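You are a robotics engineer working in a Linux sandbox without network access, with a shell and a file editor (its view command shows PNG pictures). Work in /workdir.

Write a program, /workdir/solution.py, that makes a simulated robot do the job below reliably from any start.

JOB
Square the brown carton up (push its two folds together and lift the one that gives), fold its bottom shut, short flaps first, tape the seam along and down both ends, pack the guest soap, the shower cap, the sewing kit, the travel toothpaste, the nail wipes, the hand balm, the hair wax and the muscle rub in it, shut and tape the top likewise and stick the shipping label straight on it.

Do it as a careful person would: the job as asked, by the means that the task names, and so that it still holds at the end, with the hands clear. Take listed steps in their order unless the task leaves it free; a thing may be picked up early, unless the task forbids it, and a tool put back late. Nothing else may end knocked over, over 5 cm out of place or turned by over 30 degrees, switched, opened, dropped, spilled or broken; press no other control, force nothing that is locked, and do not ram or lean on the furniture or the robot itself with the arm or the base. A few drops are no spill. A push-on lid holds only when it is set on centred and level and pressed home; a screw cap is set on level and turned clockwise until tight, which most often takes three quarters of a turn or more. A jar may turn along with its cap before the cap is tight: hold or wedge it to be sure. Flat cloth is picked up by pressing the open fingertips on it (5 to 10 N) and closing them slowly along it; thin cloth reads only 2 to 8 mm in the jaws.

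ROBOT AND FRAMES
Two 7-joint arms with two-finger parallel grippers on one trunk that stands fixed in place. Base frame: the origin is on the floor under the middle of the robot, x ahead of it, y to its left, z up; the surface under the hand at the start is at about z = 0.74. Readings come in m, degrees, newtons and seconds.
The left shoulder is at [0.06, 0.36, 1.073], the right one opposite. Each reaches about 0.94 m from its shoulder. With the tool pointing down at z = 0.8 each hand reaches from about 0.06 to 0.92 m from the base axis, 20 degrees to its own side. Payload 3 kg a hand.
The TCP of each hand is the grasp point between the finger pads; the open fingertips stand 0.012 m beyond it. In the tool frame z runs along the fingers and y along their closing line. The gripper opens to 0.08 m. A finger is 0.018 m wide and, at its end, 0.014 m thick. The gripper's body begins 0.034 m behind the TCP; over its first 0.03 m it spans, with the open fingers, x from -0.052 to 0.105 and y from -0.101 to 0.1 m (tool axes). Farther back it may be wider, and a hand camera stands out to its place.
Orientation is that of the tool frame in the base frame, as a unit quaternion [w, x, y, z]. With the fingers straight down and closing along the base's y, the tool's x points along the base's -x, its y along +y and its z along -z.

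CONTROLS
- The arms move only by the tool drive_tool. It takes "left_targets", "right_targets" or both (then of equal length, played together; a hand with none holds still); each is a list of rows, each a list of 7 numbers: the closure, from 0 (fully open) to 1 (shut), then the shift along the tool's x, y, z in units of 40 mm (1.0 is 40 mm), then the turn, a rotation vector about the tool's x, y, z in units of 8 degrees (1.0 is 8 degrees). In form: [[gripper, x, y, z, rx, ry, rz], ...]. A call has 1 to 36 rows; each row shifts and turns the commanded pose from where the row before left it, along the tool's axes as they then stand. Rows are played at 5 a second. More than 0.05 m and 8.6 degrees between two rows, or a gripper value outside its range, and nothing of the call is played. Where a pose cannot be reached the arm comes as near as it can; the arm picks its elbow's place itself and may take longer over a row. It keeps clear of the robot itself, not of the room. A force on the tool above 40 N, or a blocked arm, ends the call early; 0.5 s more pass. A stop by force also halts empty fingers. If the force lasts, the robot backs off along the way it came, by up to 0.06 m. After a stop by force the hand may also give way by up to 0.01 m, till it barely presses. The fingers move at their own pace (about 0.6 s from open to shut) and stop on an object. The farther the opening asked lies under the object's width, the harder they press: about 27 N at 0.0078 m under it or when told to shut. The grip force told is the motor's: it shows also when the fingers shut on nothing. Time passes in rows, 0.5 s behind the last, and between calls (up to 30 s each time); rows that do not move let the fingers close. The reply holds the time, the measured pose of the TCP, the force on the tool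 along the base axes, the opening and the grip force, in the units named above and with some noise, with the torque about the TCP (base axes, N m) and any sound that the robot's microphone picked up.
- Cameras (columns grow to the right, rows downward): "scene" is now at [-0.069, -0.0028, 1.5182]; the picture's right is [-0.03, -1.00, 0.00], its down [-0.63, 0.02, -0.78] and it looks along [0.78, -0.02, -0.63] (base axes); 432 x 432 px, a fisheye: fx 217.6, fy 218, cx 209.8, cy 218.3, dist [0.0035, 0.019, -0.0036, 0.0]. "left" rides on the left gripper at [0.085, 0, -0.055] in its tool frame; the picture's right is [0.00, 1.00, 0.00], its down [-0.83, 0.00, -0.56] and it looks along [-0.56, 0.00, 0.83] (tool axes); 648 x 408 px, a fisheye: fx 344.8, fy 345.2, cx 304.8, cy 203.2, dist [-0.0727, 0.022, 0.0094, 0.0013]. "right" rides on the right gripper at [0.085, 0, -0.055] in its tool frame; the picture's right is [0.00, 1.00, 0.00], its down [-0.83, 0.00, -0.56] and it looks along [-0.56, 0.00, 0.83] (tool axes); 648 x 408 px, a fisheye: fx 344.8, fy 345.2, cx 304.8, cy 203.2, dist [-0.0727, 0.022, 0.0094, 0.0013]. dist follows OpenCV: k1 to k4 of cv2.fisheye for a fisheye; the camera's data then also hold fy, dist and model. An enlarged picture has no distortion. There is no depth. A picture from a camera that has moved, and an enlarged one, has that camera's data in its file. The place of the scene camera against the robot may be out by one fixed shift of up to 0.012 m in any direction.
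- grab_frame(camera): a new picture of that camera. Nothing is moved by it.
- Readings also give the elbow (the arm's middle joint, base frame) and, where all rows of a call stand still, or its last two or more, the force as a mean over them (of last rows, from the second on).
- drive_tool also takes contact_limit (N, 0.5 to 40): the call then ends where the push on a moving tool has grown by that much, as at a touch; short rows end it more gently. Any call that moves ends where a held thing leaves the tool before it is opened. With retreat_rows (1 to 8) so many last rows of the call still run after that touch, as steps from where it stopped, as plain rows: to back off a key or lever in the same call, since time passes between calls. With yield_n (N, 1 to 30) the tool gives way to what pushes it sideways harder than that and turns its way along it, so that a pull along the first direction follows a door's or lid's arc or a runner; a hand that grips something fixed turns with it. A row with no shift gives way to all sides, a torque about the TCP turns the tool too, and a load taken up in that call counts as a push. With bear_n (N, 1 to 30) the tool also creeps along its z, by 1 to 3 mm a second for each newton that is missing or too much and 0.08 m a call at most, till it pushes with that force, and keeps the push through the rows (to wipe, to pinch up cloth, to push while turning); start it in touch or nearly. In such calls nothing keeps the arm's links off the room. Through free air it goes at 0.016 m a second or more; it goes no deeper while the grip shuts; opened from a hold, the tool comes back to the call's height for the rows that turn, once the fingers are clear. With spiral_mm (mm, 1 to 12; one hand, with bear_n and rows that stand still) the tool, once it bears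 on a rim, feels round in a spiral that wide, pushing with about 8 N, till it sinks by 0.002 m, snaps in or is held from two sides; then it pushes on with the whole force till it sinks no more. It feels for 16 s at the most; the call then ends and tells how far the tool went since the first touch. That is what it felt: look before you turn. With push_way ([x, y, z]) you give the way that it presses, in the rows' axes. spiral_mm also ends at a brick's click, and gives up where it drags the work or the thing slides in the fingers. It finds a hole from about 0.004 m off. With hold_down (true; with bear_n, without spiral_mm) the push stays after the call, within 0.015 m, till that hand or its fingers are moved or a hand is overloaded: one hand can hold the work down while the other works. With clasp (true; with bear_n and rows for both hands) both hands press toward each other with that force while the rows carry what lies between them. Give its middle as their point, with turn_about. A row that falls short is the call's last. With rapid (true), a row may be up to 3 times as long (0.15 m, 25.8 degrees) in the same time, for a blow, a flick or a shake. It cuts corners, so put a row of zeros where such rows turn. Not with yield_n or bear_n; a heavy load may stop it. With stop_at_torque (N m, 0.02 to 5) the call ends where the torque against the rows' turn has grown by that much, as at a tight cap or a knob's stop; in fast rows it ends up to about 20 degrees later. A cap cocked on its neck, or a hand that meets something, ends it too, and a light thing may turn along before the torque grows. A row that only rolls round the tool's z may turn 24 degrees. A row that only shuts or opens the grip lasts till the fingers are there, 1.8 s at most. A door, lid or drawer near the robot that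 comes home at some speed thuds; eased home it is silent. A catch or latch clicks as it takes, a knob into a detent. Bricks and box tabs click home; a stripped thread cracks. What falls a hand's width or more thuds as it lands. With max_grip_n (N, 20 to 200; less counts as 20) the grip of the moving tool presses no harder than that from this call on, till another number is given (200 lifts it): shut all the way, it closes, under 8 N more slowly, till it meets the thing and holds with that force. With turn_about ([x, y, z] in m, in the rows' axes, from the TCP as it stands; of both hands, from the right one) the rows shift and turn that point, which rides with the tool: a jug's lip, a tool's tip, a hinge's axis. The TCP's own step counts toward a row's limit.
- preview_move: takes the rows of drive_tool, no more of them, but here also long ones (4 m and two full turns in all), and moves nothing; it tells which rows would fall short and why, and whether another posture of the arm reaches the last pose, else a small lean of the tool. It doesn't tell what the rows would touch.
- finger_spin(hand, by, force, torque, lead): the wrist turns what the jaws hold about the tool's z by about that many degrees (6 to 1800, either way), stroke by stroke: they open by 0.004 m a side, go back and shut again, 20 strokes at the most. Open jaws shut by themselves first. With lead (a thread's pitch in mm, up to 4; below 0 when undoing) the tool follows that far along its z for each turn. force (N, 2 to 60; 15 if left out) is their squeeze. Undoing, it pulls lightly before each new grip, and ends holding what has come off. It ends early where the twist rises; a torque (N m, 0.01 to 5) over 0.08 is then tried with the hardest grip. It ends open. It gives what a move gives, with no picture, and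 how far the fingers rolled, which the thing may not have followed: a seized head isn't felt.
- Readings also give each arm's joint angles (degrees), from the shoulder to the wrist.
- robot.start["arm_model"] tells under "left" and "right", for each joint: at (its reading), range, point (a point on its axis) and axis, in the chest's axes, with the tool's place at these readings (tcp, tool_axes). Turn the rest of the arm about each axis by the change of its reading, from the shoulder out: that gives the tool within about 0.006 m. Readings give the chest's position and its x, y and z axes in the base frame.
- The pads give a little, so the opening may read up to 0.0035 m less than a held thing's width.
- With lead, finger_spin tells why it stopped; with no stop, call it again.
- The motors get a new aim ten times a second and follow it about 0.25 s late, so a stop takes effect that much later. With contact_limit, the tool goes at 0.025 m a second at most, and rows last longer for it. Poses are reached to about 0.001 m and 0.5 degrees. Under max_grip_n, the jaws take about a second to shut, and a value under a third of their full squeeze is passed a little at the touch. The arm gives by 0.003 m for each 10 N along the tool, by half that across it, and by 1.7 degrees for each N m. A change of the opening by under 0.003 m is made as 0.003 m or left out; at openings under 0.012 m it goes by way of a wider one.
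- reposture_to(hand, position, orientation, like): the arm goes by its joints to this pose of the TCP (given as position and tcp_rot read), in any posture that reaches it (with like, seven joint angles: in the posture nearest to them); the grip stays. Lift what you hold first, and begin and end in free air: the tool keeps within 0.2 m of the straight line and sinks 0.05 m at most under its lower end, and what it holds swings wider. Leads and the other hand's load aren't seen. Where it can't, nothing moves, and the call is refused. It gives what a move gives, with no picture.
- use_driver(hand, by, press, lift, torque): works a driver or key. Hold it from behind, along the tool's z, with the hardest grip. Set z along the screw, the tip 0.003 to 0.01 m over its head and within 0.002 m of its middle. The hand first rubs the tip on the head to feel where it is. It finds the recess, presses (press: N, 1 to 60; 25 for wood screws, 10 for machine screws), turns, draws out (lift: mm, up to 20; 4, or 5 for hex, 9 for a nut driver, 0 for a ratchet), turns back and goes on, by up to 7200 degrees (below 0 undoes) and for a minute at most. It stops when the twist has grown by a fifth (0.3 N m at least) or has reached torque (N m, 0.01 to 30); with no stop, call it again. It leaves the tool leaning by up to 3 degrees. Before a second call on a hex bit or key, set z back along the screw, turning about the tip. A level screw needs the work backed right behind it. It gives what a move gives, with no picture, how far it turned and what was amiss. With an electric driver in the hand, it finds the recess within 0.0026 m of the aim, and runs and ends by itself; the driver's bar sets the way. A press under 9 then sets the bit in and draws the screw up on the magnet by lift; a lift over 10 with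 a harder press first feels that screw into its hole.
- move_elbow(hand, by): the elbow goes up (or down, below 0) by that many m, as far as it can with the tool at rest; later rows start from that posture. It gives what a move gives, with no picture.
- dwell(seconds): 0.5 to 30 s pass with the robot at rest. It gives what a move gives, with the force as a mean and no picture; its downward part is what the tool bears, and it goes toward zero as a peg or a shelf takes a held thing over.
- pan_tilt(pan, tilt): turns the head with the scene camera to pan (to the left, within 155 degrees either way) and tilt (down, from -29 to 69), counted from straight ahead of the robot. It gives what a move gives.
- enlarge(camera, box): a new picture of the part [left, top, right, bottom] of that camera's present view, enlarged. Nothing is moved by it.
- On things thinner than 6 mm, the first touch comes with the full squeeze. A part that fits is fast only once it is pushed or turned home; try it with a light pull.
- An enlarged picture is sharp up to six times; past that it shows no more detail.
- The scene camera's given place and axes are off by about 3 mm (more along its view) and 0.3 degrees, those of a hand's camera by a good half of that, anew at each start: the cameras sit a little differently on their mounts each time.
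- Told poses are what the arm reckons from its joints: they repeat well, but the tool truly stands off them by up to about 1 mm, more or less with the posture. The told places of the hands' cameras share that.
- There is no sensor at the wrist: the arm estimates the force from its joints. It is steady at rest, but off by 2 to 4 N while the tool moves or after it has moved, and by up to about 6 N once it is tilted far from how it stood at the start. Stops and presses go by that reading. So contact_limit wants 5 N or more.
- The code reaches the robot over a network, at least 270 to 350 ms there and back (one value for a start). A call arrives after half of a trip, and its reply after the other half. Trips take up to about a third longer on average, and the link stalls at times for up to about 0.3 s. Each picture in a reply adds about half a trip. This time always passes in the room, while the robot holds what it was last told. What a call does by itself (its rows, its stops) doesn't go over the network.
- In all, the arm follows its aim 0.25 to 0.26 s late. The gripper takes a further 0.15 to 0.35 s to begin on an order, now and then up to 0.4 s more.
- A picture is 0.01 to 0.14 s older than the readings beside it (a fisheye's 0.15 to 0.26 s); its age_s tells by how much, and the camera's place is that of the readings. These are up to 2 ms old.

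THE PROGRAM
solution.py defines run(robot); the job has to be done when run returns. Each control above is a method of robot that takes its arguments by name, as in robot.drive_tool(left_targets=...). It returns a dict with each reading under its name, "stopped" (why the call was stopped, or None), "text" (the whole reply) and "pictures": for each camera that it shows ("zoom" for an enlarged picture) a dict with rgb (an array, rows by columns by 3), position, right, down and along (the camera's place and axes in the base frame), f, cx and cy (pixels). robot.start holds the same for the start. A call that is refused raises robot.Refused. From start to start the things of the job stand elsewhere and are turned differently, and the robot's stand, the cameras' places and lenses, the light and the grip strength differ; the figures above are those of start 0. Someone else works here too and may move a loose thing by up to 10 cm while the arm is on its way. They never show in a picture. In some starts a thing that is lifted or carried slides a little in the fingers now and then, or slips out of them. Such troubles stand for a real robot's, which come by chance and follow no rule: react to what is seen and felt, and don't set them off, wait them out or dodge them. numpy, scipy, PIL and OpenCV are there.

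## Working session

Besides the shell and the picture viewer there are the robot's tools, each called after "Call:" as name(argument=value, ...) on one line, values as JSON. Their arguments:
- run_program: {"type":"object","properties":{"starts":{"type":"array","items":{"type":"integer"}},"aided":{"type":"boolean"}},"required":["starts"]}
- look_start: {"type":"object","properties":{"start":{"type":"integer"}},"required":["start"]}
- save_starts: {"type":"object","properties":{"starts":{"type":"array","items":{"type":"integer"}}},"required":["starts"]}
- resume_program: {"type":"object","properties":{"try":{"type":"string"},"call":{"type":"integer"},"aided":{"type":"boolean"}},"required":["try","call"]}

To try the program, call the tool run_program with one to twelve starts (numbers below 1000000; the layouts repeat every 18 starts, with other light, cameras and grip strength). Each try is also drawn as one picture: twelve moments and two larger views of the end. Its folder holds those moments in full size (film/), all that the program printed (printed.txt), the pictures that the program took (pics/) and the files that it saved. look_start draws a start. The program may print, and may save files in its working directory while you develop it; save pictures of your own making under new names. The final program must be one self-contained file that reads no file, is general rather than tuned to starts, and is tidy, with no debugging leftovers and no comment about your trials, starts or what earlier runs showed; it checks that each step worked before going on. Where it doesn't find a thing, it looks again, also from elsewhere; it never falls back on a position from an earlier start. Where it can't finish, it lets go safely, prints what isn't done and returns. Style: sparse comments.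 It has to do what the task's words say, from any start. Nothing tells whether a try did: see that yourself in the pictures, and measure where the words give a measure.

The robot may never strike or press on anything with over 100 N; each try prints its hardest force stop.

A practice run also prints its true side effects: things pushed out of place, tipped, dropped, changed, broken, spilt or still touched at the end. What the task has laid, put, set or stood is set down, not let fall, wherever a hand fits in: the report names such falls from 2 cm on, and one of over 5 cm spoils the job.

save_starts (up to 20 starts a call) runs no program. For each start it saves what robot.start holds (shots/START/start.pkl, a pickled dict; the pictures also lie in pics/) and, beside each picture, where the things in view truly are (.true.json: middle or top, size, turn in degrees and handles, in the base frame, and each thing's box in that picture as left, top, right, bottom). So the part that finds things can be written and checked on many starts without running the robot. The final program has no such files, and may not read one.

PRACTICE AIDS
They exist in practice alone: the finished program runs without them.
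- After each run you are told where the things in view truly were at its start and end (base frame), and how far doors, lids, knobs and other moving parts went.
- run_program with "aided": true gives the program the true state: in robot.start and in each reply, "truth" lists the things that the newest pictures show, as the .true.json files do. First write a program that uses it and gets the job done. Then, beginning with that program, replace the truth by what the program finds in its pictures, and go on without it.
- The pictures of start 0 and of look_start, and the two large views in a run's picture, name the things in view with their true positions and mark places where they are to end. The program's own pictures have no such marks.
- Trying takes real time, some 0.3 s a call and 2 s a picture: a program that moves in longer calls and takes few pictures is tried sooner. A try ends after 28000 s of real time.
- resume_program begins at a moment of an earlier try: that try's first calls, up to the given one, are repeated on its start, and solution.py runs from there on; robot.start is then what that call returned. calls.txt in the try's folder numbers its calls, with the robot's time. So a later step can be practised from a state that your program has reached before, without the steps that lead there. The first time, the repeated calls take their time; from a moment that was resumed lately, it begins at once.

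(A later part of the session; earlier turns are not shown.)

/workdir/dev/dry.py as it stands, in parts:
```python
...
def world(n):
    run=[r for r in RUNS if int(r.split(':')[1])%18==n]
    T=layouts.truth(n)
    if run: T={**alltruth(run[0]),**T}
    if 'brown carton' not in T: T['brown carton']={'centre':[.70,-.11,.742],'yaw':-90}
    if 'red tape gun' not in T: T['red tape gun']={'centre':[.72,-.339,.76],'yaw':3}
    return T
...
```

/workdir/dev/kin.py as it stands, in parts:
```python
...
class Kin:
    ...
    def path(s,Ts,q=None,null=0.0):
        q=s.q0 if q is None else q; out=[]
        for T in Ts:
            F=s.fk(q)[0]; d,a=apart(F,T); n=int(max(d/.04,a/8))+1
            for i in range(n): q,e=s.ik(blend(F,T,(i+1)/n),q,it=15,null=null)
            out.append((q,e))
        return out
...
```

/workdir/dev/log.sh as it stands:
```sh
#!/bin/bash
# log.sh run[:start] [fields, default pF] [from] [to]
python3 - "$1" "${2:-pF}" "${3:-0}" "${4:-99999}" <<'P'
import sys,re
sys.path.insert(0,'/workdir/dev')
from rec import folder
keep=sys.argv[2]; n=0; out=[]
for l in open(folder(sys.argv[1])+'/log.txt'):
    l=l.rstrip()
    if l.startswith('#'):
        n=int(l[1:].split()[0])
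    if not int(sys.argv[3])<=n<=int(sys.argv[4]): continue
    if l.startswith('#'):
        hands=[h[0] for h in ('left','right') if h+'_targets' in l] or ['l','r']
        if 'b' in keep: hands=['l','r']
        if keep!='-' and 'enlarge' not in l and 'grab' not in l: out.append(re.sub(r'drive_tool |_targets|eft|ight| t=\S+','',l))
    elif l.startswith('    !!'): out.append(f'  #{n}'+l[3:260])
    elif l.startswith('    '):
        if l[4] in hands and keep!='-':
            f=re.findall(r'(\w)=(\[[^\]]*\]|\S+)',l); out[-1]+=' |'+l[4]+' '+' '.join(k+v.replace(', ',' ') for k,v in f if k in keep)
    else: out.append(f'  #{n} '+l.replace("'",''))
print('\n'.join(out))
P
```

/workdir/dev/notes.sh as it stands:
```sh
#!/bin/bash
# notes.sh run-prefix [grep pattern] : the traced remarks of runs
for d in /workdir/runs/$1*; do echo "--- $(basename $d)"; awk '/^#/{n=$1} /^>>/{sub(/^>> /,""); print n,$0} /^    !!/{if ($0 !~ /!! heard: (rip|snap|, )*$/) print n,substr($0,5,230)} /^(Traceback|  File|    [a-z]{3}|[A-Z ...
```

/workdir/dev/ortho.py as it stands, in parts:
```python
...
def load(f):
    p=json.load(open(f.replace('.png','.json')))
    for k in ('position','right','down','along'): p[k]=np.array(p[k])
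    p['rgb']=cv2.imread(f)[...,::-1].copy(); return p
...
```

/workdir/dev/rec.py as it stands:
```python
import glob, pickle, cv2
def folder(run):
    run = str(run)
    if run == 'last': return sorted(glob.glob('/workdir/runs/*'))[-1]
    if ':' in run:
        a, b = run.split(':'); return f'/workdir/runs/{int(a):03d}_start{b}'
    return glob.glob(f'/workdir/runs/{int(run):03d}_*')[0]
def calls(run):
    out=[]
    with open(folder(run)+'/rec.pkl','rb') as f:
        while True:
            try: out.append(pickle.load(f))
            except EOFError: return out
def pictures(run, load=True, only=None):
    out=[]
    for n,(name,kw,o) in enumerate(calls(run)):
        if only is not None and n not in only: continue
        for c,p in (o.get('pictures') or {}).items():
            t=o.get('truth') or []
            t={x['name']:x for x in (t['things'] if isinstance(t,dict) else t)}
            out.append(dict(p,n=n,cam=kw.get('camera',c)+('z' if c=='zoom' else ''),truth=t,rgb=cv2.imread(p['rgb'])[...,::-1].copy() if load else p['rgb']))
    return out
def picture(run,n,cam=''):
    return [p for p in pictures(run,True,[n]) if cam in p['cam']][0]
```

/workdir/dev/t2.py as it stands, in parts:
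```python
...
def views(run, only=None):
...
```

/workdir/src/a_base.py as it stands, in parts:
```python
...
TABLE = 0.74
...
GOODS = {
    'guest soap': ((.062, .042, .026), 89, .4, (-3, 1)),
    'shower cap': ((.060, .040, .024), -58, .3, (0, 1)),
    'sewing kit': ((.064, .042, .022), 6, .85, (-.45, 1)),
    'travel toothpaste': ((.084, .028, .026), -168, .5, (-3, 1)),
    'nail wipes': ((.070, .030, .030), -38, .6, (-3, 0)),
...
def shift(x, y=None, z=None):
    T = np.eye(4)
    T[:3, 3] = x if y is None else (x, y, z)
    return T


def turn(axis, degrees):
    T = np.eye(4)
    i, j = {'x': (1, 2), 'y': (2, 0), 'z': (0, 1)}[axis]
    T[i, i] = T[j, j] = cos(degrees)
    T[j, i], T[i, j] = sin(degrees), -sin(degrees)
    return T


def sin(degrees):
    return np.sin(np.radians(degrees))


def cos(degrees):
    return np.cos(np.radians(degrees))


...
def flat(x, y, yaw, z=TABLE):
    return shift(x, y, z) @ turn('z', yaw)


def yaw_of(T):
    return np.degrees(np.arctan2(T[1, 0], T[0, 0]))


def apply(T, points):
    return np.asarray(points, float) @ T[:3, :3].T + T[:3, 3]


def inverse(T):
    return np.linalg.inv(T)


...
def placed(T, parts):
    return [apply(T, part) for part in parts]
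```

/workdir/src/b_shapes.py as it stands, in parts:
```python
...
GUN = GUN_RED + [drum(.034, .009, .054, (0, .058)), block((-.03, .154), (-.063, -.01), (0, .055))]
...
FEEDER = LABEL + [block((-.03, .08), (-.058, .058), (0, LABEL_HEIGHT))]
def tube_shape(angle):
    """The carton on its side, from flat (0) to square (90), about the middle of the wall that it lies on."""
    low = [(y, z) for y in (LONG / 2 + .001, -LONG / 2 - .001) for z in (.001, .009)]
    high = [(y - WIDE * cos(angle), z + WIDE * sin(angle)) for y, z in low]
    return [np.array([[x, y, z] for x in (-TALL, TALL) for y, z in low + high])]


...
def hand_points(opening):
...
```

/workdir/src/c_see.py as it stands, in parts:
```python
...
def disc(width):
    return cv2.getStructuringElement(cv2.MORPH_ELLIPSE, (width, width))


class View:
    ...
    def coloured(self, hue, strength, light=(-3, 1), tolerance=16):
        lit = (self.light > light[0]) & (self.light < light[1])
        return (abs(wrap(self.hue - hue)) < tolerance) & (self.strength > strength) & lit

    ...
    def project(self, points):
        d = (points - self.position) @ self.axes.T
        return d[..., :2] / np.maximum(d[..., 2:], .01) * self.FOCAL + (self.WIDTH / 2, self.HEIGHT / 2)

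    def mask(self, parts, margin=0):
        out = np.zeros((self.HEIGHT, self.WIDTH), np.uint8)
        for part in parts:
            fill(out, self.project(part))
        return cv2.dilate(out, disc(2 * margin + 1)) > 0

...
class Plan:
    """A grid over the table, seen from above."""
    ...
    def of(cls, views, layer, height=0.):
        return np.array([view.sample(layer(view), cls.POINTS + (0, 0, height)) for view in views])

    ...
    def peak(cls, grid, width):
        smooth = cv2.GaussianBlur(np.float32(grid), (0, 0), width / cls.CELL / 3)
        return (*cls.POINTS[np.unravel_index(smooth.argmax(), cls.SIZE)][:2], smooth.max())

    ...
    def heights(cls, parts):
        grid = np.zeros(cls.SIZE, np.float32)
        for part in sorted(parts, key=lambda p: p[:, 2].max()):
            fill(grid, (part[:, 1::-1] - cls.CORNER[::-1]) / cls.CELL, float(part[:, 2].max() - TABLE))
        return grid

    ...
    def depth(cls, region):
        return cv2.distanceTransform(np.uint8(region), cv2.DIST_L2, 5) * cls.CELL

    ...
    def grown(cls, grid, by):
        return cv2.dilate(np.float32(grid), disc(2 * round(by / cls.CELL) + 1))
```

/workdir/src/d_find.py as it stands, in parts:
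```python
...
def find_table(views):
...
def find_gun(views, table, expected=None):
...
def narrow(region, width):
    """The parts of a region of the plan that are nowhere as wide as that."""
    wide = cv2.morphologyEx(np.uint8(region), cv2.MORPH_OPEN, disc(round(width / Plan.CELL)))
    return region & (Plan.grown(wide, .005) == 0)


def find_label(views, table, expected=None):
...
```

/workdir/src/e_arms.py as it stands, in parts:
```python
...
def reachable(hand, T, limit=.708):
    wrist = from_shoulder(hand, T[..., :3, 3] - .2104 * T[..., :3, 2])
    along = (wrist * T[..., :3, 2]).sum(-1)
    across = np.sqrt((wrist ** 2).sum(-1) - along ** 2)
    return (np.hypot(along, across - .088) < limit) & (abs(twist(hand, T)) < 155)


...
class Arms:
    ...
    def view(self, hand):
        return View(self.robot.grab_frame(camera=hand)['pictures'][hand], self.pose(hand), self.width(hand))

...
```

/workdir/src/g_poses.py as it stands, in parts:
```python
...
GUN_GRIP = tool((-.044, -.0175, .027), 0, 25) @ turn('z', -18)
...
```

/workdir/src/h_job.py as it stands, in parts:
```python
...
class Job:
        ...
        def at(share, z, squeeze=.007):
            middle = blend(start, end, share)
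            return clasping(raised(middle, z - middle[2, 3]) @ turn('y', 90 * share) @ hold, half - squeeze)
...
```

View /tmp/a.png

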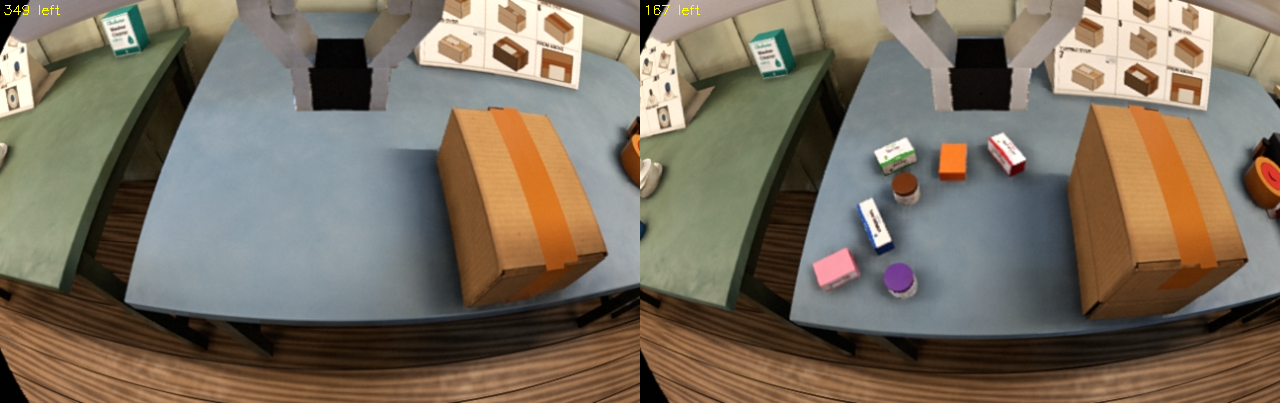

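```bash
cd /workdir; cat dev/dry.py; ls shots; head -c 600 dev/tables.json
```

```text
# dry run without pictures: exact arms, truth for vision; reports reach, clearances and the swept map
import sys; sys.path.insert(0,'/workdir/dev')
from t2 import *
import layouts, copy, json
def world(n):
    run=[r for r in RUNS if int(r.split(':')[1])%18==n]
    T=layouts.truth(n)
    if run: T={**alltruth(run[0]),**T}
    if 'brown carton' not in T: T['brown carton']={'centre':[.70,-.11,.742],'yaw':-90}
    if 'red tape gun' not in T: T['red tape gun']={'centre':[.72,-.339,.76],'yaw':3}
    return T
class Fake:
    class Refused(Exception): pass
    def __init__(s):
        s.T={'left':tool((.53,.2,1.07)),'right':tool((.55,-.2,1.07))}; s.w={'left':.08,'right':.08}; s.t=0; s.job=None; s.stage=''; s.n=0
        s.start=s.reply(); s.issues={}; s.swept=np.full(Plan.SIZE,9.,np.float32); s.hold={}
    def reply(s):
        o={'stopped':None,'text':'rip snap'}
        for h in SIDE:
            o[h+'_position']=s.T[h][:3,3].copy(); o[h+'_tcp_rot']=np.roll(Rotation.from_matrix(s.T[h][:3,:3]).as_quat(),1); o[h+'_width']=s.w[h]; o[h+'_force']=[0,15*SIDE[h],0]
        return o
    def flag(s,what,val,worse=min):
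        k=(s.stage,what); s.issues[k]=worse(s.issues.get(k,val),val)
    def check(s,h):
        T=s.T[h]; wrist=from_shoulder(h,T[:3,3]-.2104*T[:3,2]); al=wrist@T[:3,2]; r=np.hypot(al,np.sqrt(wrist@wrist-al**2)-.088)
        if r>.7125: s.flag(h+' reach',round(r,3),max)
        if T[2,2]<-.6 and abs(twist(h,T))>165 and s.stage in('make_room','pack'): s.flag(h+' twist',round(abs(twist(h,T))),max)
        P=apply(T,hand_points(s.w[h])); j=s.job
        if s.hold.get(h)=='gun': P=np.vstack([P]+placed(T@inverse(GUN_GRIP),[GUN[0],GUN[2],block((.12,.154),(-.063,-.02),(0,.055))]))
        if s.stage not in('make_room','pack','survey','stick_label'):
            idx=np.clip(np.rint((P[:,:2]-Plan.CORNER)/Plan.CELL),0,np.array(Plan.SIZE)-1).astype(int); np.minimum.at(s.swept,(idx[:,0],idx[:,1]),P[:,2]-TABLE)
        if j.table is None: return
        things={'goods':j.loose(getattr(j,'taking',None)),'table':[]}
        if s.stage!='stick_label' or h=='left': things['feeder']=placed(j.label,FEEDER)
        if not getattr(j,'gunning',False) or h=='left': things['gun']=placed(j.gun,[GUN[0],GUN[2],GUN[3]])
        if s.stage in('make_room','pack') and not getattr(j,'inside',False): things['card']=j.card()
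        for k,parts in things.items():
            key=(k,np.vstack(parts).round(4).tobytes() if parts else 0)
            if key not in s.cache: s.cache[key]=Plan.heights(parts)
            H=Plan.at(s.cache[key],P); m=(H>0)|(k=='table')
            if m.any():
                c=(P[:,2]-TABLE-H)[m].min()
                if c<(.003 if k!='table' else 0) and not getattr(j,'sliding',0): s.flag(h+' '+k,(round(c*1e3),*P[m][(P[:,2]-H)[m].argmin()].round(3).tolist()))
    cache={}
    def drive_tool(s,**k):
        s.n+=1; n=max(len(k.get(h+'_targets',[])) for h in SIDE); s.t+=n/5+.85; assert n<=36
        for i in range(n):
            for h in SIDE:
                if h+'_targets' in k:
                    r=k[h+'_targets'][i]; D=shift(np.array(r[1:4])*.04); D[:3,:3]=Rotation.from_rotvec(np.radians(np.array(r[4:])*8)).as_matrix()
                    d,a=apart(np.eye(4),D)
                    if d>.05 or a>8.6: s.flag('ROW',(round(d,3),round(a,1)),max)
                    s.T[h]=s.T[h]@D; s.w[h]=max(.08*(1-r[0]),s.grip if r[0]==1 else 0); s.check(h)
        return s.reply()
    grip=0
    def reposture_to(s,hand,position,orientation,like):
        s.T[hand]=shift(position); s.T[hand][:3,:3]=Rotation.from_quat(np.roll(orientation,-1)).as_matrix(); s.check(hand); s.t+=6; return s.reply()
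def dry(n,jitter=0,verbose=False):
    W=world(n); rb=Fake(); rng=np.random.default_rng(jitter); moves=[]
    P=lambda t,dy=0: flat(*t['centre'][:2],t['yaw']+dy)
    class J(Job):
        def survey(s):
            next(s.overviews()); front=.568 if n in(9,11) else .52
            X,Y=Plan.POINTS[...,0],Plan.POINTS[...,1]; left,right=json.load(open('/workdir/dev/tables.json')).get(str(n),[0,0,.55,-.75])[2:]
            s.table=(X>front)&(X<1.12)&(Y<left)&(Y>right); s.gun=P(W['red tape gun']); s.label=P(W['shipping label'],90); s.tube=P(W['brown carton'],90)
            s.goods=[Good(k,v[0],v[0][0]==v[0][1],P(W[k])) for k,v in GOODS.items()]
            if jitter:
                for g,p in zip(s.goods,rng.permutation([g.pose for g in s.goods])): g.pose=p@turn('z',rng.uniform(0,360))
            s.clutter=np.float32(3*np.maximum(X-.95,0)*(Y<.08)*(Y>-.2))
            s.choose_spot() if hasattr(s,'choose_spot') else None
            x=max(.645,front+.1); s.spot=s.spot if s.spot is not None else flat(x,max(0,s.gun[1,3]+.34),-400*(x-.645))
        def look_at_tube(s): next(s.close_views()); s.tube,s.angle=s.flat_spot(),(80 if s.bent else 0)
        def slide_flat(s): s.sliding=1; super().slide_flat(); s.sliding=0
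        bent=False
        def bend_open(s): super().bend_open(); s.bent=True
        def look_at_carton(s,e,f): next(s.close_views()); s.carton,s.flaps=e,np.array(f,float)
        def approach(s,g,h,p,o):
            s.taking=g; s.cur=g
            if o==0: rb.grip=0; moves.append('PULL'+h[0]+g.name[-4:])
            super().approach(g,h,p,o)
        def take(s,g,grip): rb.grip=grip.width; moves.append(f"{'P' if s.carton is not None and getattr(s,'packing',0) else 'S'}{grip.hand[0]}:{g.name.split()[-1][:4]}{np.degrees(np.arccos(min(1,-grip.pose[2,2]))):.0f}"); super().take(g,grip); s.inside=getattr(s,'packing',0)
        def put_in(s,g,grip): s.packing=1; super().put_in(g,grip); s.packing=0; s.inside=False
        def release(s,*a): super().release(*a); s.taking=None; rb.grip=0
        def take_gun(s): s.gunning=True; rb.grip=HANDLE; super().take_gun(); rb.hold['right']='gun'
        def put_gun_back(s): rb.hold['right']=None; super().put_gun_back(); s.gunning=False; rb.grip=0
    job=J(rb); rb.job=job; job.arms.view=lambda h:None
    class E:
        def locate(s,parts,x,y,yaws,step): return job.cur.pose.copy(),1
    G=vars(sys.modules["t2"]); G['good_evidence']=lambda *a:E(); G['find_gun']=lambda *a:job.gun; G['find_label']=lambda *a:job.label
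    pose0=job.arms.pose
    def pose(h):
        T=pose0(h)
        if sys._getframe(1).f_code.co_name=='bear':
            f=sys._getframe(1).f_locals; d=np.zeros(3); d[f['axis']]=f['preload']; T=shift(job.carton[:3,:3]@d)@T
        return T
    job.arms.pose=pose; t0=time.time(); res='ok'
    for name in STEPS[:2] if jitter else STEPS:
        rb.stage=name; t=rb.t
        try: getattr(job,name)()
        except Trouble as e: res=f'{name}: {e}'; break
        if verbose: print(name,round(rb.t-t))
        if name=='make_room': snapshot=[g.shape()[0] for g in job.goods]; rb.snapshot=snapshot
    if jitter and res=='ok':
        job.carton=raised(job.spot,TOP); job.height=TOP; job.flaps=np.array([0,0,-78,-78]); rb.stage='pack'
        try: job.pack()
        except Trouble as e: res=f'pack: {e}'
    print(n,res,f't={rb.t:.0f} calls={rb.n} cpu={time.time()-t0:.0f}',' '.join(moves),{' '.join(k):(float(v) if np.isscalar(v) else v) for k,v in rb.issues.items()})
    return rb
STEPS='survey make_room square_up stand_up fold_short_bottom straighten fold_long_bottom shut_bottom turn_over splay pack fold_short_top shut_top stick_label'.split()
if __name__=='__main__':
    for a in sys.argv[1:]:
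        rb=dry(*map(int,a.split(':')),verbose=len(sys.argv)==2)
0
1
10
11
12
13
14
15
16
17
2
3
4
5
6
7
8
9
{"0": [0.517, 1.147, 0.497, -0.802], "1": [0.52, 1.147, 0.46, -0.855], "2": [0.52, 1.147, 0.547, -0.762], "3": [0.52, 1.147, 0.553, -0.755], "4": [0.522, 1.147, 0.56, -0.758], "5": [0.52, 1.147, 0.55, -0.753], "6": [0.517, 1.147, 0.553, -0.75], "7": [0.517, 1.147, 0.547, -0.755], "8": [0.52, 1.147, 0.6, -0.703], "9": [0.568, 1.147, 0.497, -0.802], "10": [0.52, 1.147, 0.445, -0.855], "11": [0.568, 1.147, 0.598, -0.705], "12": [0.52, 1.147, 0.505, -0.797], "13": [0.522, 1.147, 0.55, -0.75], "14": [0.517, 1.147, 0.553, -0.758], "15": [0.517, 1.147, 0.507, -0.797]}
```

```bash
cd /workdir; sed -i "s/^GUN_GRIP = .*/GUN_GRIP = tool((-.044, -.0175, .027), 0, 25) @ turn('z', -16)/" src/g_poses.py; cat > /tmp/g.py <<'P'
import sys; sys.path.insert(0,'/workdir/dev')
from dry import *
for n in range(18):
    W=world(n); P=lambda t,dy=0: flat(*t['centre'][:2],t['yaw']+dy)
    gun,label=P(W['red tape gun']),P(W['shipping label'],90)
    rel=inverse(gun)@label
    out=[]
    for tilt in (0,4,8,12):
        H=Plan.grown(Plan.heights(placed(label,FEEDER)),.003); c=[]
        for extra in (0,-8):
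            T=gun@shift(0,-.0175,.03)@turn('x',-tilt)@shift(0,.0175,-.03)@GUN_GRIP@turn('z',extra)
            p=apply(T,hand_points(.05)); h=Plan.at(H,p); c.append(round(((p[:,2]-TABLE-h)[h>0].min() if (h>0).any() else .099)*1e3))
        out.append(c)
    print(n,gun[:2,3],round(yaw_of(gun)),'label rel',rel[:2,3],round(yaw_of(rel)),out, reachable('right',gun@GUN_GRIP,.712))
P
python3 /tmp/g.py
```

```text
0 [ 0.719 -0.421] 2 label rel [ 0.0713 -0.1366] -2 [[99, 99], [99, 99], [99, 99], [99, 99]] True
1 [ 0.795 -0.466] 3 label rel [-0.0328 -0.1865] 20 [[99, 99], [99, 99], [99, 99], [99, 99]] True
2 [ 0.732 -0.355] -1 label rel [ 0.0398 -0.1623] 2 [[99, 99], [99, 99], [99, 99], [99, 99]] True
3 [ 0.719 -0.371] 2 label rel [ 0.0713 -0.1366] -2 [[99, 99], [99, 99], [99, 99], [99, 99]] True
4 [ 0.741 -0.344] 4 label rel [ 0.1494 -0.1859] 6 [[99, 99], [99, 99], [99, 99], [99, 99]] True
5 [ 0.719 -0.371] 2 label rel [ 0.0713 -0.1366] -2 [[99, 99], [99, 99], [99, 99], [99, 99]] True
6 [ 0.719 -0.371] 2 label rel [ 0.0713 -0.1366] -2 [[99, 99], [99, 99], [99, 99], [99, 99]] True
7 [ 0.719 -0.371] 2 label rel [ 0.0713 -0.1366] -2 [[99, 99], [99, 99], [99, 99], [99, 99]] True
8 [ 0.719 -0.321] 2 label rel [ 0.0713 -0.1366] -2 [[99, 99], [99, 99], [99, 99], [99, 99]] True
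9 [ 0.799 -0.398] -7 label rel [ 0.121  -0.1564] 8 [[99, 99], [99, 99], [99, 99], [99, 99]] True
10 [ 0.719 -0.471] 2 label rel [ 0.0713 -0.1366] -2 [[99, 99], [99, 99], [99, 99], [99, 99]] True
11 [ 0.72  -0.339] 3 label rel [ 0.1124 -0.1491] -9 [[99, 99], [99, 99], [99, 99], [99, 99]] True
12 [ 0.698 -0.406] 5 label rel [ 0.1908 -0.1823] -10 [[99, 99], [99, 99], [99, 99], [99, 99]] True
13 [ 0.709 -0.359] 3 label rel [ 0.117  -0.1744] -15 [[99, 99], [99, 99], [99, 99], [99, 99]] True
14 [ 0.71 -0.35] 1 label rel [-0.0361 -0.1794] 14 [[99, -8], [99, 99], [99, 99], [99, 99]] True
15 [ 0.719 -0.421] 2 label rel [ 0.0713 -0.1366] -2 [[99, 99], [99, 99], [99, 99], [99, 99]] True
16 [ 0.709 -0.387] 1 label rel [-0.0136 -0.1478] -9 [[-15, -10], [-9, -4], [-3, 6], [7, 13]] True
17 [ 0.72  -0.339] 3 label rel [ 0.0688 -0.1198] -3 [[99, 99], [99, 99], [99, 99], [99, 99]] True
```

```bash
cd /workdir; python3 - <<'P'
import sys; sys.path.insert(0,'dev')
from t2 import *
for run in ('50:36','50:37','50:38'):
    C=calls(run); print(run); last=None
    for n,(name,kw,o) in enumerate(C):
        if 'left_position' in o: last=o
        if name=='grab_frame' and kw['camera']=='left' and last['left_width']<.01 and last['left_position'][2]>1.03:
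            print(n,np.round(last['left_position'],2),np.round(last['left_joint angles']).astype(int),np.round(last['right_joint angles']).astype(int),np.round(last['left_elbow'],2))
import pickle
M=pickle.load(open('/workdir/shots/0/start.pkl','rb'))['arm_model']; print(M['left']['range'],M['right']['range'])
P
```

```text
50:36
69 [0.51 0.22 1.12] [ 17 -15   1 127   0  67  18] [ 22 -14  -4 127  -1  67  18] [0.06 0.36 1.4 ]
96 [0.51 0.22 1.12] [ 45 -16 -25 127  -7  68  23] [ 22 -14  -4 127  -1  68  18] [0.07 0.4  1.4 ]
106 [0.51 0.22 1.12] [ 39 -15 -20 127  -6  68  22] [ 16 -14   1 127   0  67  17] [0.07 0.39 1.4 ]
114 [0.52 0.22 1.12] [ 41 -15 -22 127  -6  68  23] [ 18 -14  -1 127   0  67  18] [0.07 0.39 1.4 ]
124 [0.52 0.22 1.12] [ 29 -14 -11 127  -3  68  19] [ 18 -14  -1 127   0  67  17] [0.07 0.37 1.4 ]
132 [0.52 0.22 1.12] [ 33 -15 -14 127  -4  68  20] [ 23 -15  -6 128  -2  67  19] [0.07 0.38 1.4 ]
167 [0.52 0.22 1.12] [-58 -37  63 125  34  77 -10] [  4 -15  12 128   4  67  14] [0.04 0.18 1.35]
183 [0.52 0.22 1.05] [-73 -62  72 129  57  85 -25] [  2 -11  15 134   3  57  14] [0.06 0.08 1.25]
191 [0.51 0.22 1.05] [-43 -20  57 134  20  60   2] [ -1 -12  17 135   4  56  14] [0.06 0.26 1.38]
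269 [0.52 0.22 1.05] [-41 -19  56 134  19  59   3] [  0 -11  16 134   4  57  14] [0.06 0.27 1.39]
294 [0.52 0.22 1.05] [-35 -17  50 134  15  58   5] [ -5 -11  21 134   5  57  13] [0.06 0.28 1.39]
304 [0.51 0.22 1.05] [-92  28 114 133 -29  63  39] [ -5 -12  21 134   5  57  13] [0.13 0.48 1.37]
349 [0.51 0.22 1.05] [-90  30 113 132 -30  64  40] [ -3 -11  20 134   4  57  13] [0.14 0.49 1.36]
361 [0.52 0.22 1.05] [-90  30 113 132 -31  64  40] [-10 -12  26 134   6  57  12] [0.14 0.49 1.36]
368 [0.52 0.22 1.05] [-90  29 113 132 -30  64  40] [ -9 -12  26 134   6  57  12] [0.14 0.49 1.36]
50:37
41 [0.51 0.22 1.12] [ 12 -14   5 127   2  67  16] [  3 -15  13 127   3  67  15] [0.06 0.35 1.4 ]
64 [0.51 0.22 1.12] [ 17 -14   0 127   0  68  17] [  3 -15  13 127   3  67  14] [0.06 0.36 1.4 ]
117 [0.52 0.22 1.12] [ 123   36 -118  125   32   76   -9] [ 24 -14  -6 127  -2  67  18] [0.04 0.19 1.35]
138 [0.51 0.22 1.12] [ 88 -33 -60 126 -30  74  41] [ 55 -18 -34 127 -10  68  26] [0.13 0.5  1.36]
171 [0.51 0.22 1.12] [ 89 -35 -61 126 -31  75  42] [ 74 -24 -51 126 -19  70  33] [0.13 0.51 1.36]
184 [0.52 0.22 1.12] [ 89 -35 -61 126 -31  75  42] [ 54 -18 -34 127 -11  68  26] [0.13 0.51 1.36]
50:38
51 [0.51 0.22 1.12] [ 24 -14  -6 127  -2  67  18] [ 32 -15 -14 127  -4  67  20] [0.06 0.37 1.4 ]
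61 [0.52 0.22 1.12] [-10 -16  24 127   7  68  11] [ 26 -15  -8 127  -2  67  19] [0.05 0.32 1.4 ]
71 [0.52 0.22 1.12] [-10 -16  25 127   7  68  11] [ 24 -14  -6 127  -2  67  18] [0.05 0.32 1.4 ]
79 [0.51 0.22 1.12] [ -9 -16  24 127   7  68  12] [ 22 -14  -5 127  -1  67  18] [0.05 0.32 1.4 ]
89 [0.52 0.22 1.12] [-27 -19  40 126  13  69   7] [ 22 -14  -5 127  -1  67  18] [0.05 0.29 1.39]
97 [0.51 0.22 1.12] [-20 -18  34 127  11  68   8] [ 29 -15 -11 127  -3  67  20] [0.05 0.31 1.39]
140 [0.51 0.22 1.12] [-96  30 122 126 -26  73  38] [  6 -14  10 126   3  68  15] [0.12 0.48 1.37]
151 [0.51 0.22 1.12] [-94  32 121 126 -28  74  40] [  3 -14  13 126   4  68  15] [0.12 0.49 1.37]
190 [0.51 0.22 1.12] [-117   20  139  127  -14   68   28] [-19 -17  33 126  10  68  10] [0.09 0.43 1.39]
206 [0.51 0.22 1.05] [-70 -54  72 130  52  79 -21] [-17 -13  33 134   8  58  11] [0.05 0.11 1.28]
214 [0.52 0.22 1.05] [-69 -54  72 130  52  78 -21] [-21 -14  36 134  10  57  10] [0.05 0.11 1.28]
301 [0.52 0.22 1.05] [-64 -42  71 131  42  71 -15] [-61 -36  70 132  37  68 -10] [0.05 0.15 1.33]
311 [0.52 0.22 1.05] [-106   19  126  133  -18   59   30] [-105   19  125  133  -18   59   31] [0.11 0.43 1.39]
362 [0.52 0.22 1.05] [-64 -42  72 131  42  71 -15] [-45 -22  59 134  22  60   1] [0.05 0.15 1.33]
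367 [0.52 0.22 1.05] [-64 -42  72 131  41  71 -14] [-45 -21  59 133  21  60   1] [0.05 0.16 1.33]
376 [0.51 0.22 1.05] [-63 -41  71 131  41  70 -14] [-45 -22  58 134  22  60   1] [0.04 0.16 1.33]
385 [0.51 0.22 1.05] [-63 -41  71 131  41  70 -14] [-44 -21  58 133  21  60   1] [0.05 0.16 1.33]
[[-164.0, 164.0], [-99.0, 99.0], [-164.0, 164.0], [6.0, 174.0], [-164.0, 164.0], [-33.0, 179.0], [-209.0, 119.0]] [[-164.0, 164.0], [-99.0, 99.0], [-164.0, 164.0], [6.0, 174.0], [-164.0, 164.0], [-33.0, 179.0], [-209.0, 119.0]]
```

```bash
cd /workdir; dev/notes.sh 050_start37 | cut -c1-260 | head -60
```

```text
--- 050_start37
#6 goods soap(-1.5 0.0 0.9)  cap(-2.5 0.5 -1.1)  kit(2.0 1.5 -1.1) aste(-0.8 1.2 0.6) ipes(0.3 1.5 0.5) balm(-2.0 -0.0 0.0)  wax(-1.0 0.5 -0.0)  rub(-1.3 0.0 0.0)
#6 survey gun (1.7 2.0 -0.1) label (0.8 2.5 -0.3) flat (-1.7 -0.0 0.9) 0 spot [0.645 0.   ]
#6 == make_room t=6.2
#11 at hair wax left lean 0 (-1.2 2.9 -0.0)
#20 at muscle rub left lean 0 (-1.8 1.5 0.0)
#29 at hand balm left lean 0 (-1.8 2.1 0.0)
#31 !! stopped in row 4 (left hand): the held thing left the tool; the commanded pose is now the measured one
#31 TROUBLE in make_room stopped in row 4 (left hand): the held thing left the tool; the commanded pose is now the measured one
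TROUBLE in make_room stopped in row 4 (left hand): the held thing left the tool; the commanded pose is now the measured one
#31 == let_go t=60.2
#33 == look_again t=62.9
#39 goods soap(-1.5 0.3 0.9)  cap(-3.0 -0.7 -3.0)  kit(1.0 2.0 0.0) aste(-1.0 1.0 1.0) ipes(0.0 1.2 0.1) balm(-1.3 -0.3 -0.0)  wax(-3.0 0.0 -0.0)  rub(-1.5 1.5 0.0)
#42 tube [ 0.6913 -0.1456] -10.9 (-1.7 -0.6 1.1) 0 true [2.0]
#42 == make_room t=75.0
#47 at hair wax left lean 0 (-1.1 0.9 -0.0)
#54 TROUBLE in approach the hand balm is not where it was
TROUBLE in approach the hand balm is not where it was
#54 == let_go t=98.4
#56 == look_again t=102.0
#62 goods soap(-1.5 -0.5 1.6)  cap(-2.5 -0.2 2.2)  kit(2.0 1.0 0.0) aste(-1.0 1.7 0.4) ipes(0.3 1.8 0.3) balm(-2.8 1.0 0.0)  wax(-3.0 -0.5 -0.0)  rub(-1.5 1.2 -0.0)
#65 tube [ 0.6919 -0.1453] -11.1 (-1.1 -0.3 0.9) 0 true [2.0]
#65 == make_room t=114.1
#70 at hand balm left lean 0 (-2.3 2.1 0.0)
#79 at nail wipes left lean 0 (-0.7 2.8 0.9)
#88 at guest soap left lean 0 (0.2 2.3 0.1)
#97 at travel toothpaste left lean 25 (-2.2 1.6 0.1)
#106 at shower cap left lean 40 (0.6 0.8 -0.2)
#109 !! left hand out of reach, approached as far as the arm can: row 4 (row 4: joint 6 at its end (1 is at the shoulder); short by 0.004 m and 0.0 degrees)
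#111 == slide_flat t=212.9
#118 tube [0.6456 0.0337] 0.2 none 0 true [2.0]
#123 at sewing kit right lean 45 (1.0 -1.0 -0.2)
#128 TROUBLE in approach the sewing kit is not where it was
TROUBLE in approach the sewing kit is not where it was
#128 == let_go t=258.9
#130 == look_again t=262.7
#136 goods soap(-1.8 0.0 0.2)  cap(-3.0 0.7 -0.2)  kit(2.5 1.0 0.0) aste(-2.5 0.5 1.7) ipes(-1.8 2.0 1.1) balm(-2.0 0.3 0.0)  wax(-3.0 0.5 0.0)  rub(32.3 22.0 -0.0)
#139 tube [0.6456 0.0337] 0.3 none 0 true [2.0]
#139 == make_room t=274.6
#144 at hand balm left lean 0 (-2.0 2.3 0.0)
#154 at sewing kit right lean 35 (-0.1 -1.9 -0.8)
#159 == bend_open t=320.2
#161 !! left hand out of reach, approached as far as the arm can: row 4 (row 4: joint 1, 7 at its end (1 is at the shoulder); short by 0.011 m and 1.0 degrees)
#161 TROUBLE in bend_open a pose is out of reach
TROUBLE in bend_open a pose is out of reach
#161 == let_go t=330.2
#163 == look_again t=333.6
#169 goods soap(-1.3 0.5 -0.4)  cap(-2.8 1.5 2.2)  kit(0.5 1.0 0.4) aste(-3.5 1.0 1.1) ipes(-2.2 2.0 -0.0) balm(-1.5 1.0 -0.0)  wax(-3.2 0.2 -0.0)  rub(18.5 24.5 0.0)
#172 tube [0.6453 0.0337] 0.0 none 0 true [2.0]
#172 == bend_open t=346.8
#174 !! left hand out of reach, approached as far as the arm can: row 1 (row 1: joint 1, 7 at its end (1 is at the shoulder); short by 0.007 m and 1.0 degrees)
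#174 TROUBLE in bend_open a pose is out of reach
TROUBLE in bend_open a pose is out of reach
#174 == let_go t=353.4
#176 == look_again t=357.0
#182 goods soap(-1.5 0.3 -0.2)  cap(-3.0 0.2 0.4)  kit(0.0 1.2 0.0) aste(-3.5 0.5 0.8) ipes(-2.3 2.0 1.5) balm(-2.0 0.5 0.0)  wax(-3.2 -0.0 -0.0)  rub(19.5 21.5 -0.0)
#185 tube [0.6453 0.0344] 0.1 none 0 true [2.0]
#185 == bend_open t=369.8
#187 !! left hand out of reach, approached as far as the arm can: row 1 (row 1: joint 1, 7 at its end (1 is at the shoulder); short by 0.007 m and 1.0 degrees)
#187 TROUBLE in bend_open a pose is out of reach
```

```bash
cd /workdir; python3 dev/show.py 50:37 2 640 132-136 126-128; dev/log.sh 50:37 pq 106 112 | cut -c1-220
```

```text
5
#106 l=1 contact_limit=12 |l p[0.9102 0.1847 0.762] q[16.4 80.6 -7.7 43.5 -35.0 27.8 -114.8]
  #106 >> at shower cap left lean 40 (0.6 0.8 -0.2)
#107 l=4 |l p[0.9102 0.1846 0.7622] q[16.4 80.6 -7.7 43.6 -35.0 27.8 -114.8]
#108 l=15 |l p[0.6662 0.4005 0.7819] q[1.1 42.5 -9.2 129.3 -15.9 -32.7 -167.0]
#109 l=4 |l p[0.6663 0.401 0.7675] q[-11.4 44.6 6.6 128.8 -1.5 -32.7 -186.9]
  #109 !! left hand out of reach, approached as far as the arm can: row 4 (row 4: joint 6 at its end (1 is at the shoulder); short by 0.004 m and 0.0 degrees)
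#110 l=4 |l p[0.6672 0.4004 0.7676] q[-11.2 44.6 6.5 128.6 -1.4 -32.6 -186.9]
#111 l=4 |l p[0.6663 0.4008 0.879] q[-12.0 25.9 6.8 136.4 -4.3 -21.8 -182.5]
  #111 >> == slide_flat t=212.9
#112 l=29 r=29 |l p[0.6724 -0.09 0.7752] q[73.1 71.1 -48.9 78.3 57.7 42.2 0.9] |r p[0.6533 -0.3407 0.7777] q[0.7 35.4 1.1 116.1 -1.3 28.6 104.0]
```

View /tmp/a.png

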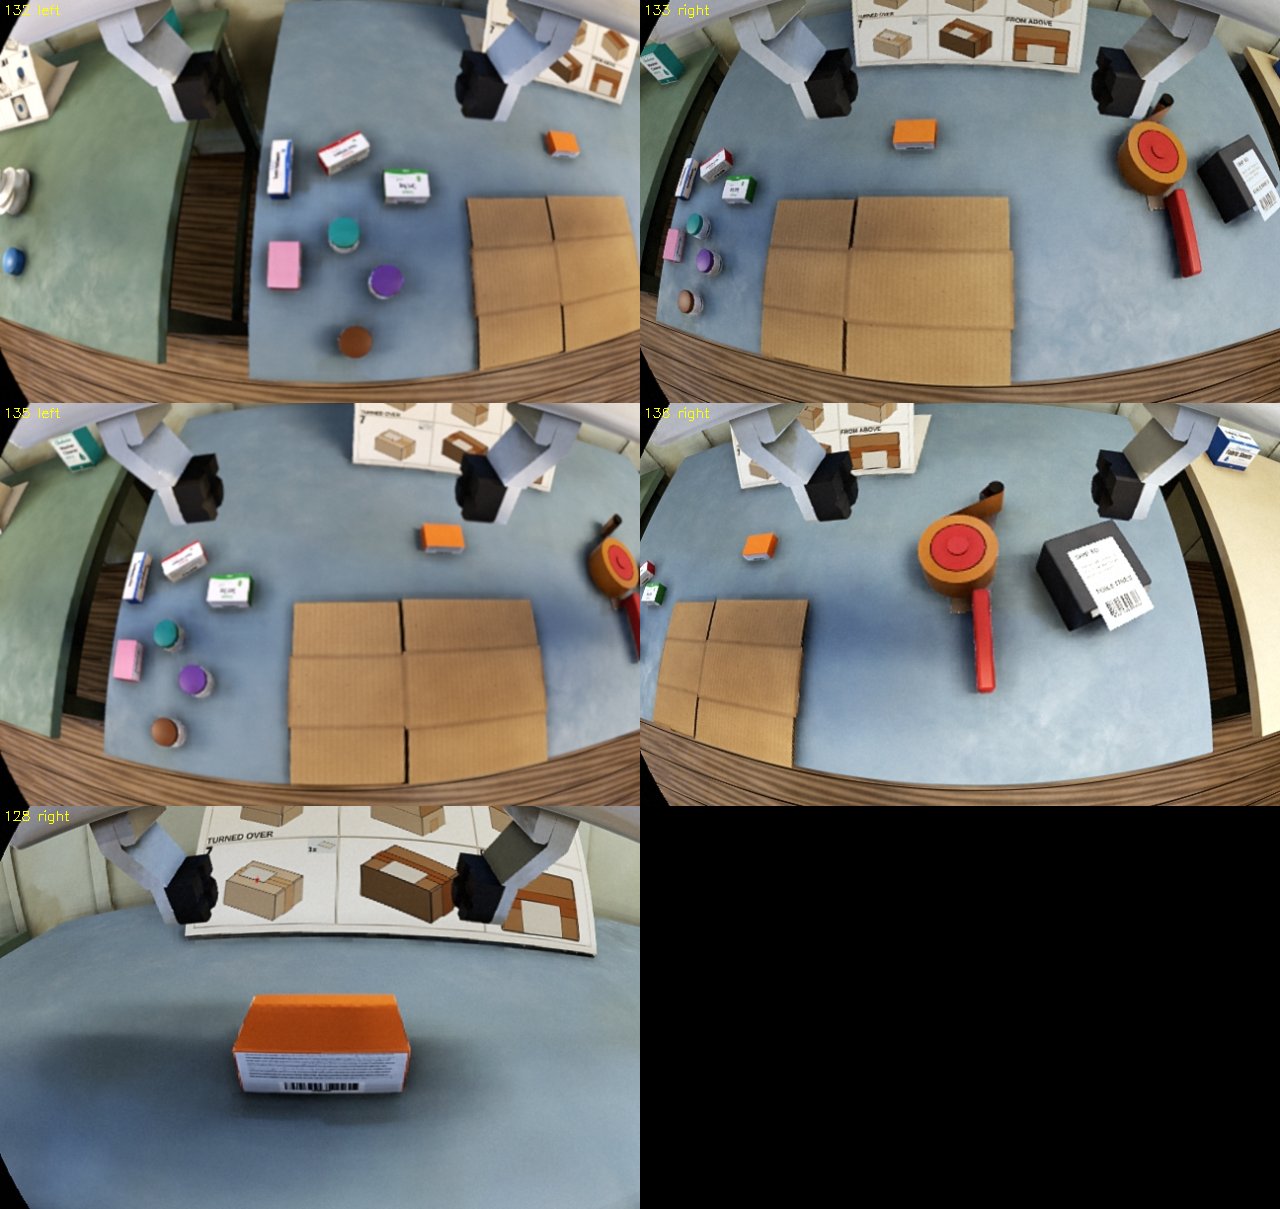

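```bash
cd /workdir; cat > /tmp/g.py <<'P'
import sys; sys.path.insert(0,'/workdir/dev')
from t2 import *
V0=views('50:37',range(7)); table=find_table(V0); gun,label=find_gun(V0,table),find_label(V0,table)
V=views('50:37',range(132,137))
others=placed(gun,GUN)+placed(label,FEEDER)+placed(flat(.6456,.0337,0),tube_shape(0))
views_=V
free = {view: ~view.mask(others, 4) for view in V}
solid = Plan.of(V, lambda v: v.thing * free[v], .018)
raw=(solid.min(0) > -.3) & (solid.max(0) > .3) & (Plan.depth(table) > .012)
small = narrow(raw, .08)
small = cv2.morphologyEx(np.uint8(small), cv2.MORPH_OPEN, disc(7))
looks = Plan.of(V, free.get, .018).sum(0) + .5
T=V[0].truth
size,*colour=GOODS['muscle rub']
tinted = Plan.of(V, lambda v: v.coloured(*colour, 8) & free[v], size[2] - .006).sum(0) / looks
print(Plan.peak(tinted*small,.05),T['muscle rub']['centre'])
im=np.hstack([np.dstack([raw*255,small*255,np.clip(tinted*255,0,255)])[60:220,420:560]]+[np.dstack([(s*120+128)]*3)[60:220,420:560] for s in solid]).astype(np.uint8)
cv2.imwrite('/tmp/a.png',cv2.resize(im,None,fx=2,fy=2,interpolation=cv2.INTER_NEAREST))
P
python3 /tmp/g.py
```

```text
(np.float64(0.715), np.float64(0.32999999999999996), np.float32(0.33053097)) [0.715, 0.323, 0.758]
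```

View /tmp/a.png

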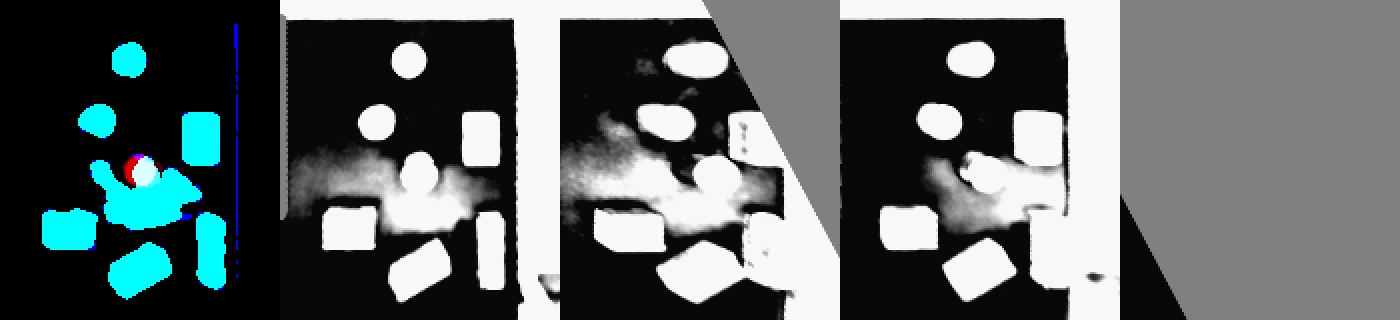

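```bash
cd /workdir; cat >> /tmp/g.py <<'P'
for v in V[:3]:
    warm=v.strength*np.cos(np.radians(v.hue))+.22; green=v.strength*np.sin(np.radians(v.hue))
    for p in [(.76,.33),(.76,.30),(.72,.27),(.72,.22),(.75,.37),(.62,.22)]:
        u,w=v.project(np.array([*p,TABLE])).astype(int); print(v.n,p,np.round([warm[w-2:w+3,u-2:u+3].mean(),green[w-2:w+3,u-2:u+3].mean(),v.light[w,u]],2),end=' ')
    print()
P
python3 /tmp/g.py; cat dev/t3.py | head -40; cat dev/t5.py | head -30
```

```text
(np.float64(0.715), np.float64(0.32999999999999996), np.float32(0.33053097)) [0.715, 0.323, 0.758]
132 (0.76, 0.33) [-0.14 -0.01  0.23] 132 (0.76, 0.3) [-0.17 -0.03  0.12] 132 (0.72, 0.27) [-0.13 -0.02  0.05] 132 (0.72, 0.22) [-0.11 -0.02  0.03] 132 (0.75, 0.37) [-0.08 -0.01  0.29] 132 (0.62, 0.22) [-0.    0.    0.03] 
133 (0.76, 0.33) [-0.16  0.01  0.14] 133 (0.76, 0.3) [-0.19  0.   -0.01] 133 (0.72, 0.27) [-0.21  0.01 -0.03] 133 (0.72, 0.22) [-0.15 -0.   -0.09] 133 (0.75, 0.37) [-0.15  0.05  0.22] 133 (0.62, 0.22) [ 0.   -0.    0.03] 
135 (0.76, 0.33) [-0.12 -0.02  0.08] 135 (0.76, 0.3) [-0.12 -0.03 -0.03] 135 (0.72, 0.27) [-0.11 -0.02 -0.09] 135 (0.72, 0.22) [-0.03 -0.01  0.03] 135 (0.75, 0.37) [-0.13 -0.02  0.21] 135 (0.62, 0.22) [ 0.01 -0.    0.04] 
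from t2 import *
ims=[]
for run,n in [('48:28',2),('48:28',5),('48:33',5),('48:32',6),('48:22',2),('48:25',2)]:
    v=views(run,[n])[0]
    e=np.uint8(np.dstack([np.clip(-v.thing,0,1)*120,np.clip(v.thing,0,1)*255,np.clip(v.thing,0,1)*255]))
    ims.append(np.hstack([v.pic['rgb'][...,::-1],e])[:,:])
cv2.imwrite('/tmp/a.png',cv2.resize(np.vstack([np.hstack(ims[i:i+2]) for i in range(0,6,2)]),None,fx=.75,fy=.75,interpolation=cv2.INTER_AREA))
from t2 import *
for run in RUNS:
    T=alltruth(run); V=views(run,(2,3,5,6)); [T.update(v.truth) for v in V]; t0=time.time()
    table=find_table(V); gun=find_gun(V,table); lab=find_label(V,table)
    others=placed(gun,GUN)+(placed(lab,FEEDER) if lab is not None else [])
    tube,ang=find_tube(V,table,others); t1=time.time()
    goods=find_goods(V,table,others+placed(tube,tube_shape(ang)),GOODS)
    P=Plan.POINTS[table]
    print(run,'table',P[:,0].min().round(3),P[:,1].max().round(3),P[:,1].min().round(3),'gun',err(gun,T.get('red tape gun')),'lab',err(lab,T['shipping label'],90),'flat',err(tube,T.get('brown carton'),90),round(ang,1),round(t1-t0,1),round(time.time()-t1,1))
    print('   ',' '.join(g.name[-4:]+err(g.pose,T[g.name],0,.01 if g.round else 180).replace('  ',' ')+f'{g.fit:.1f}|{g.amount:.2f}' for g in goods))
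```

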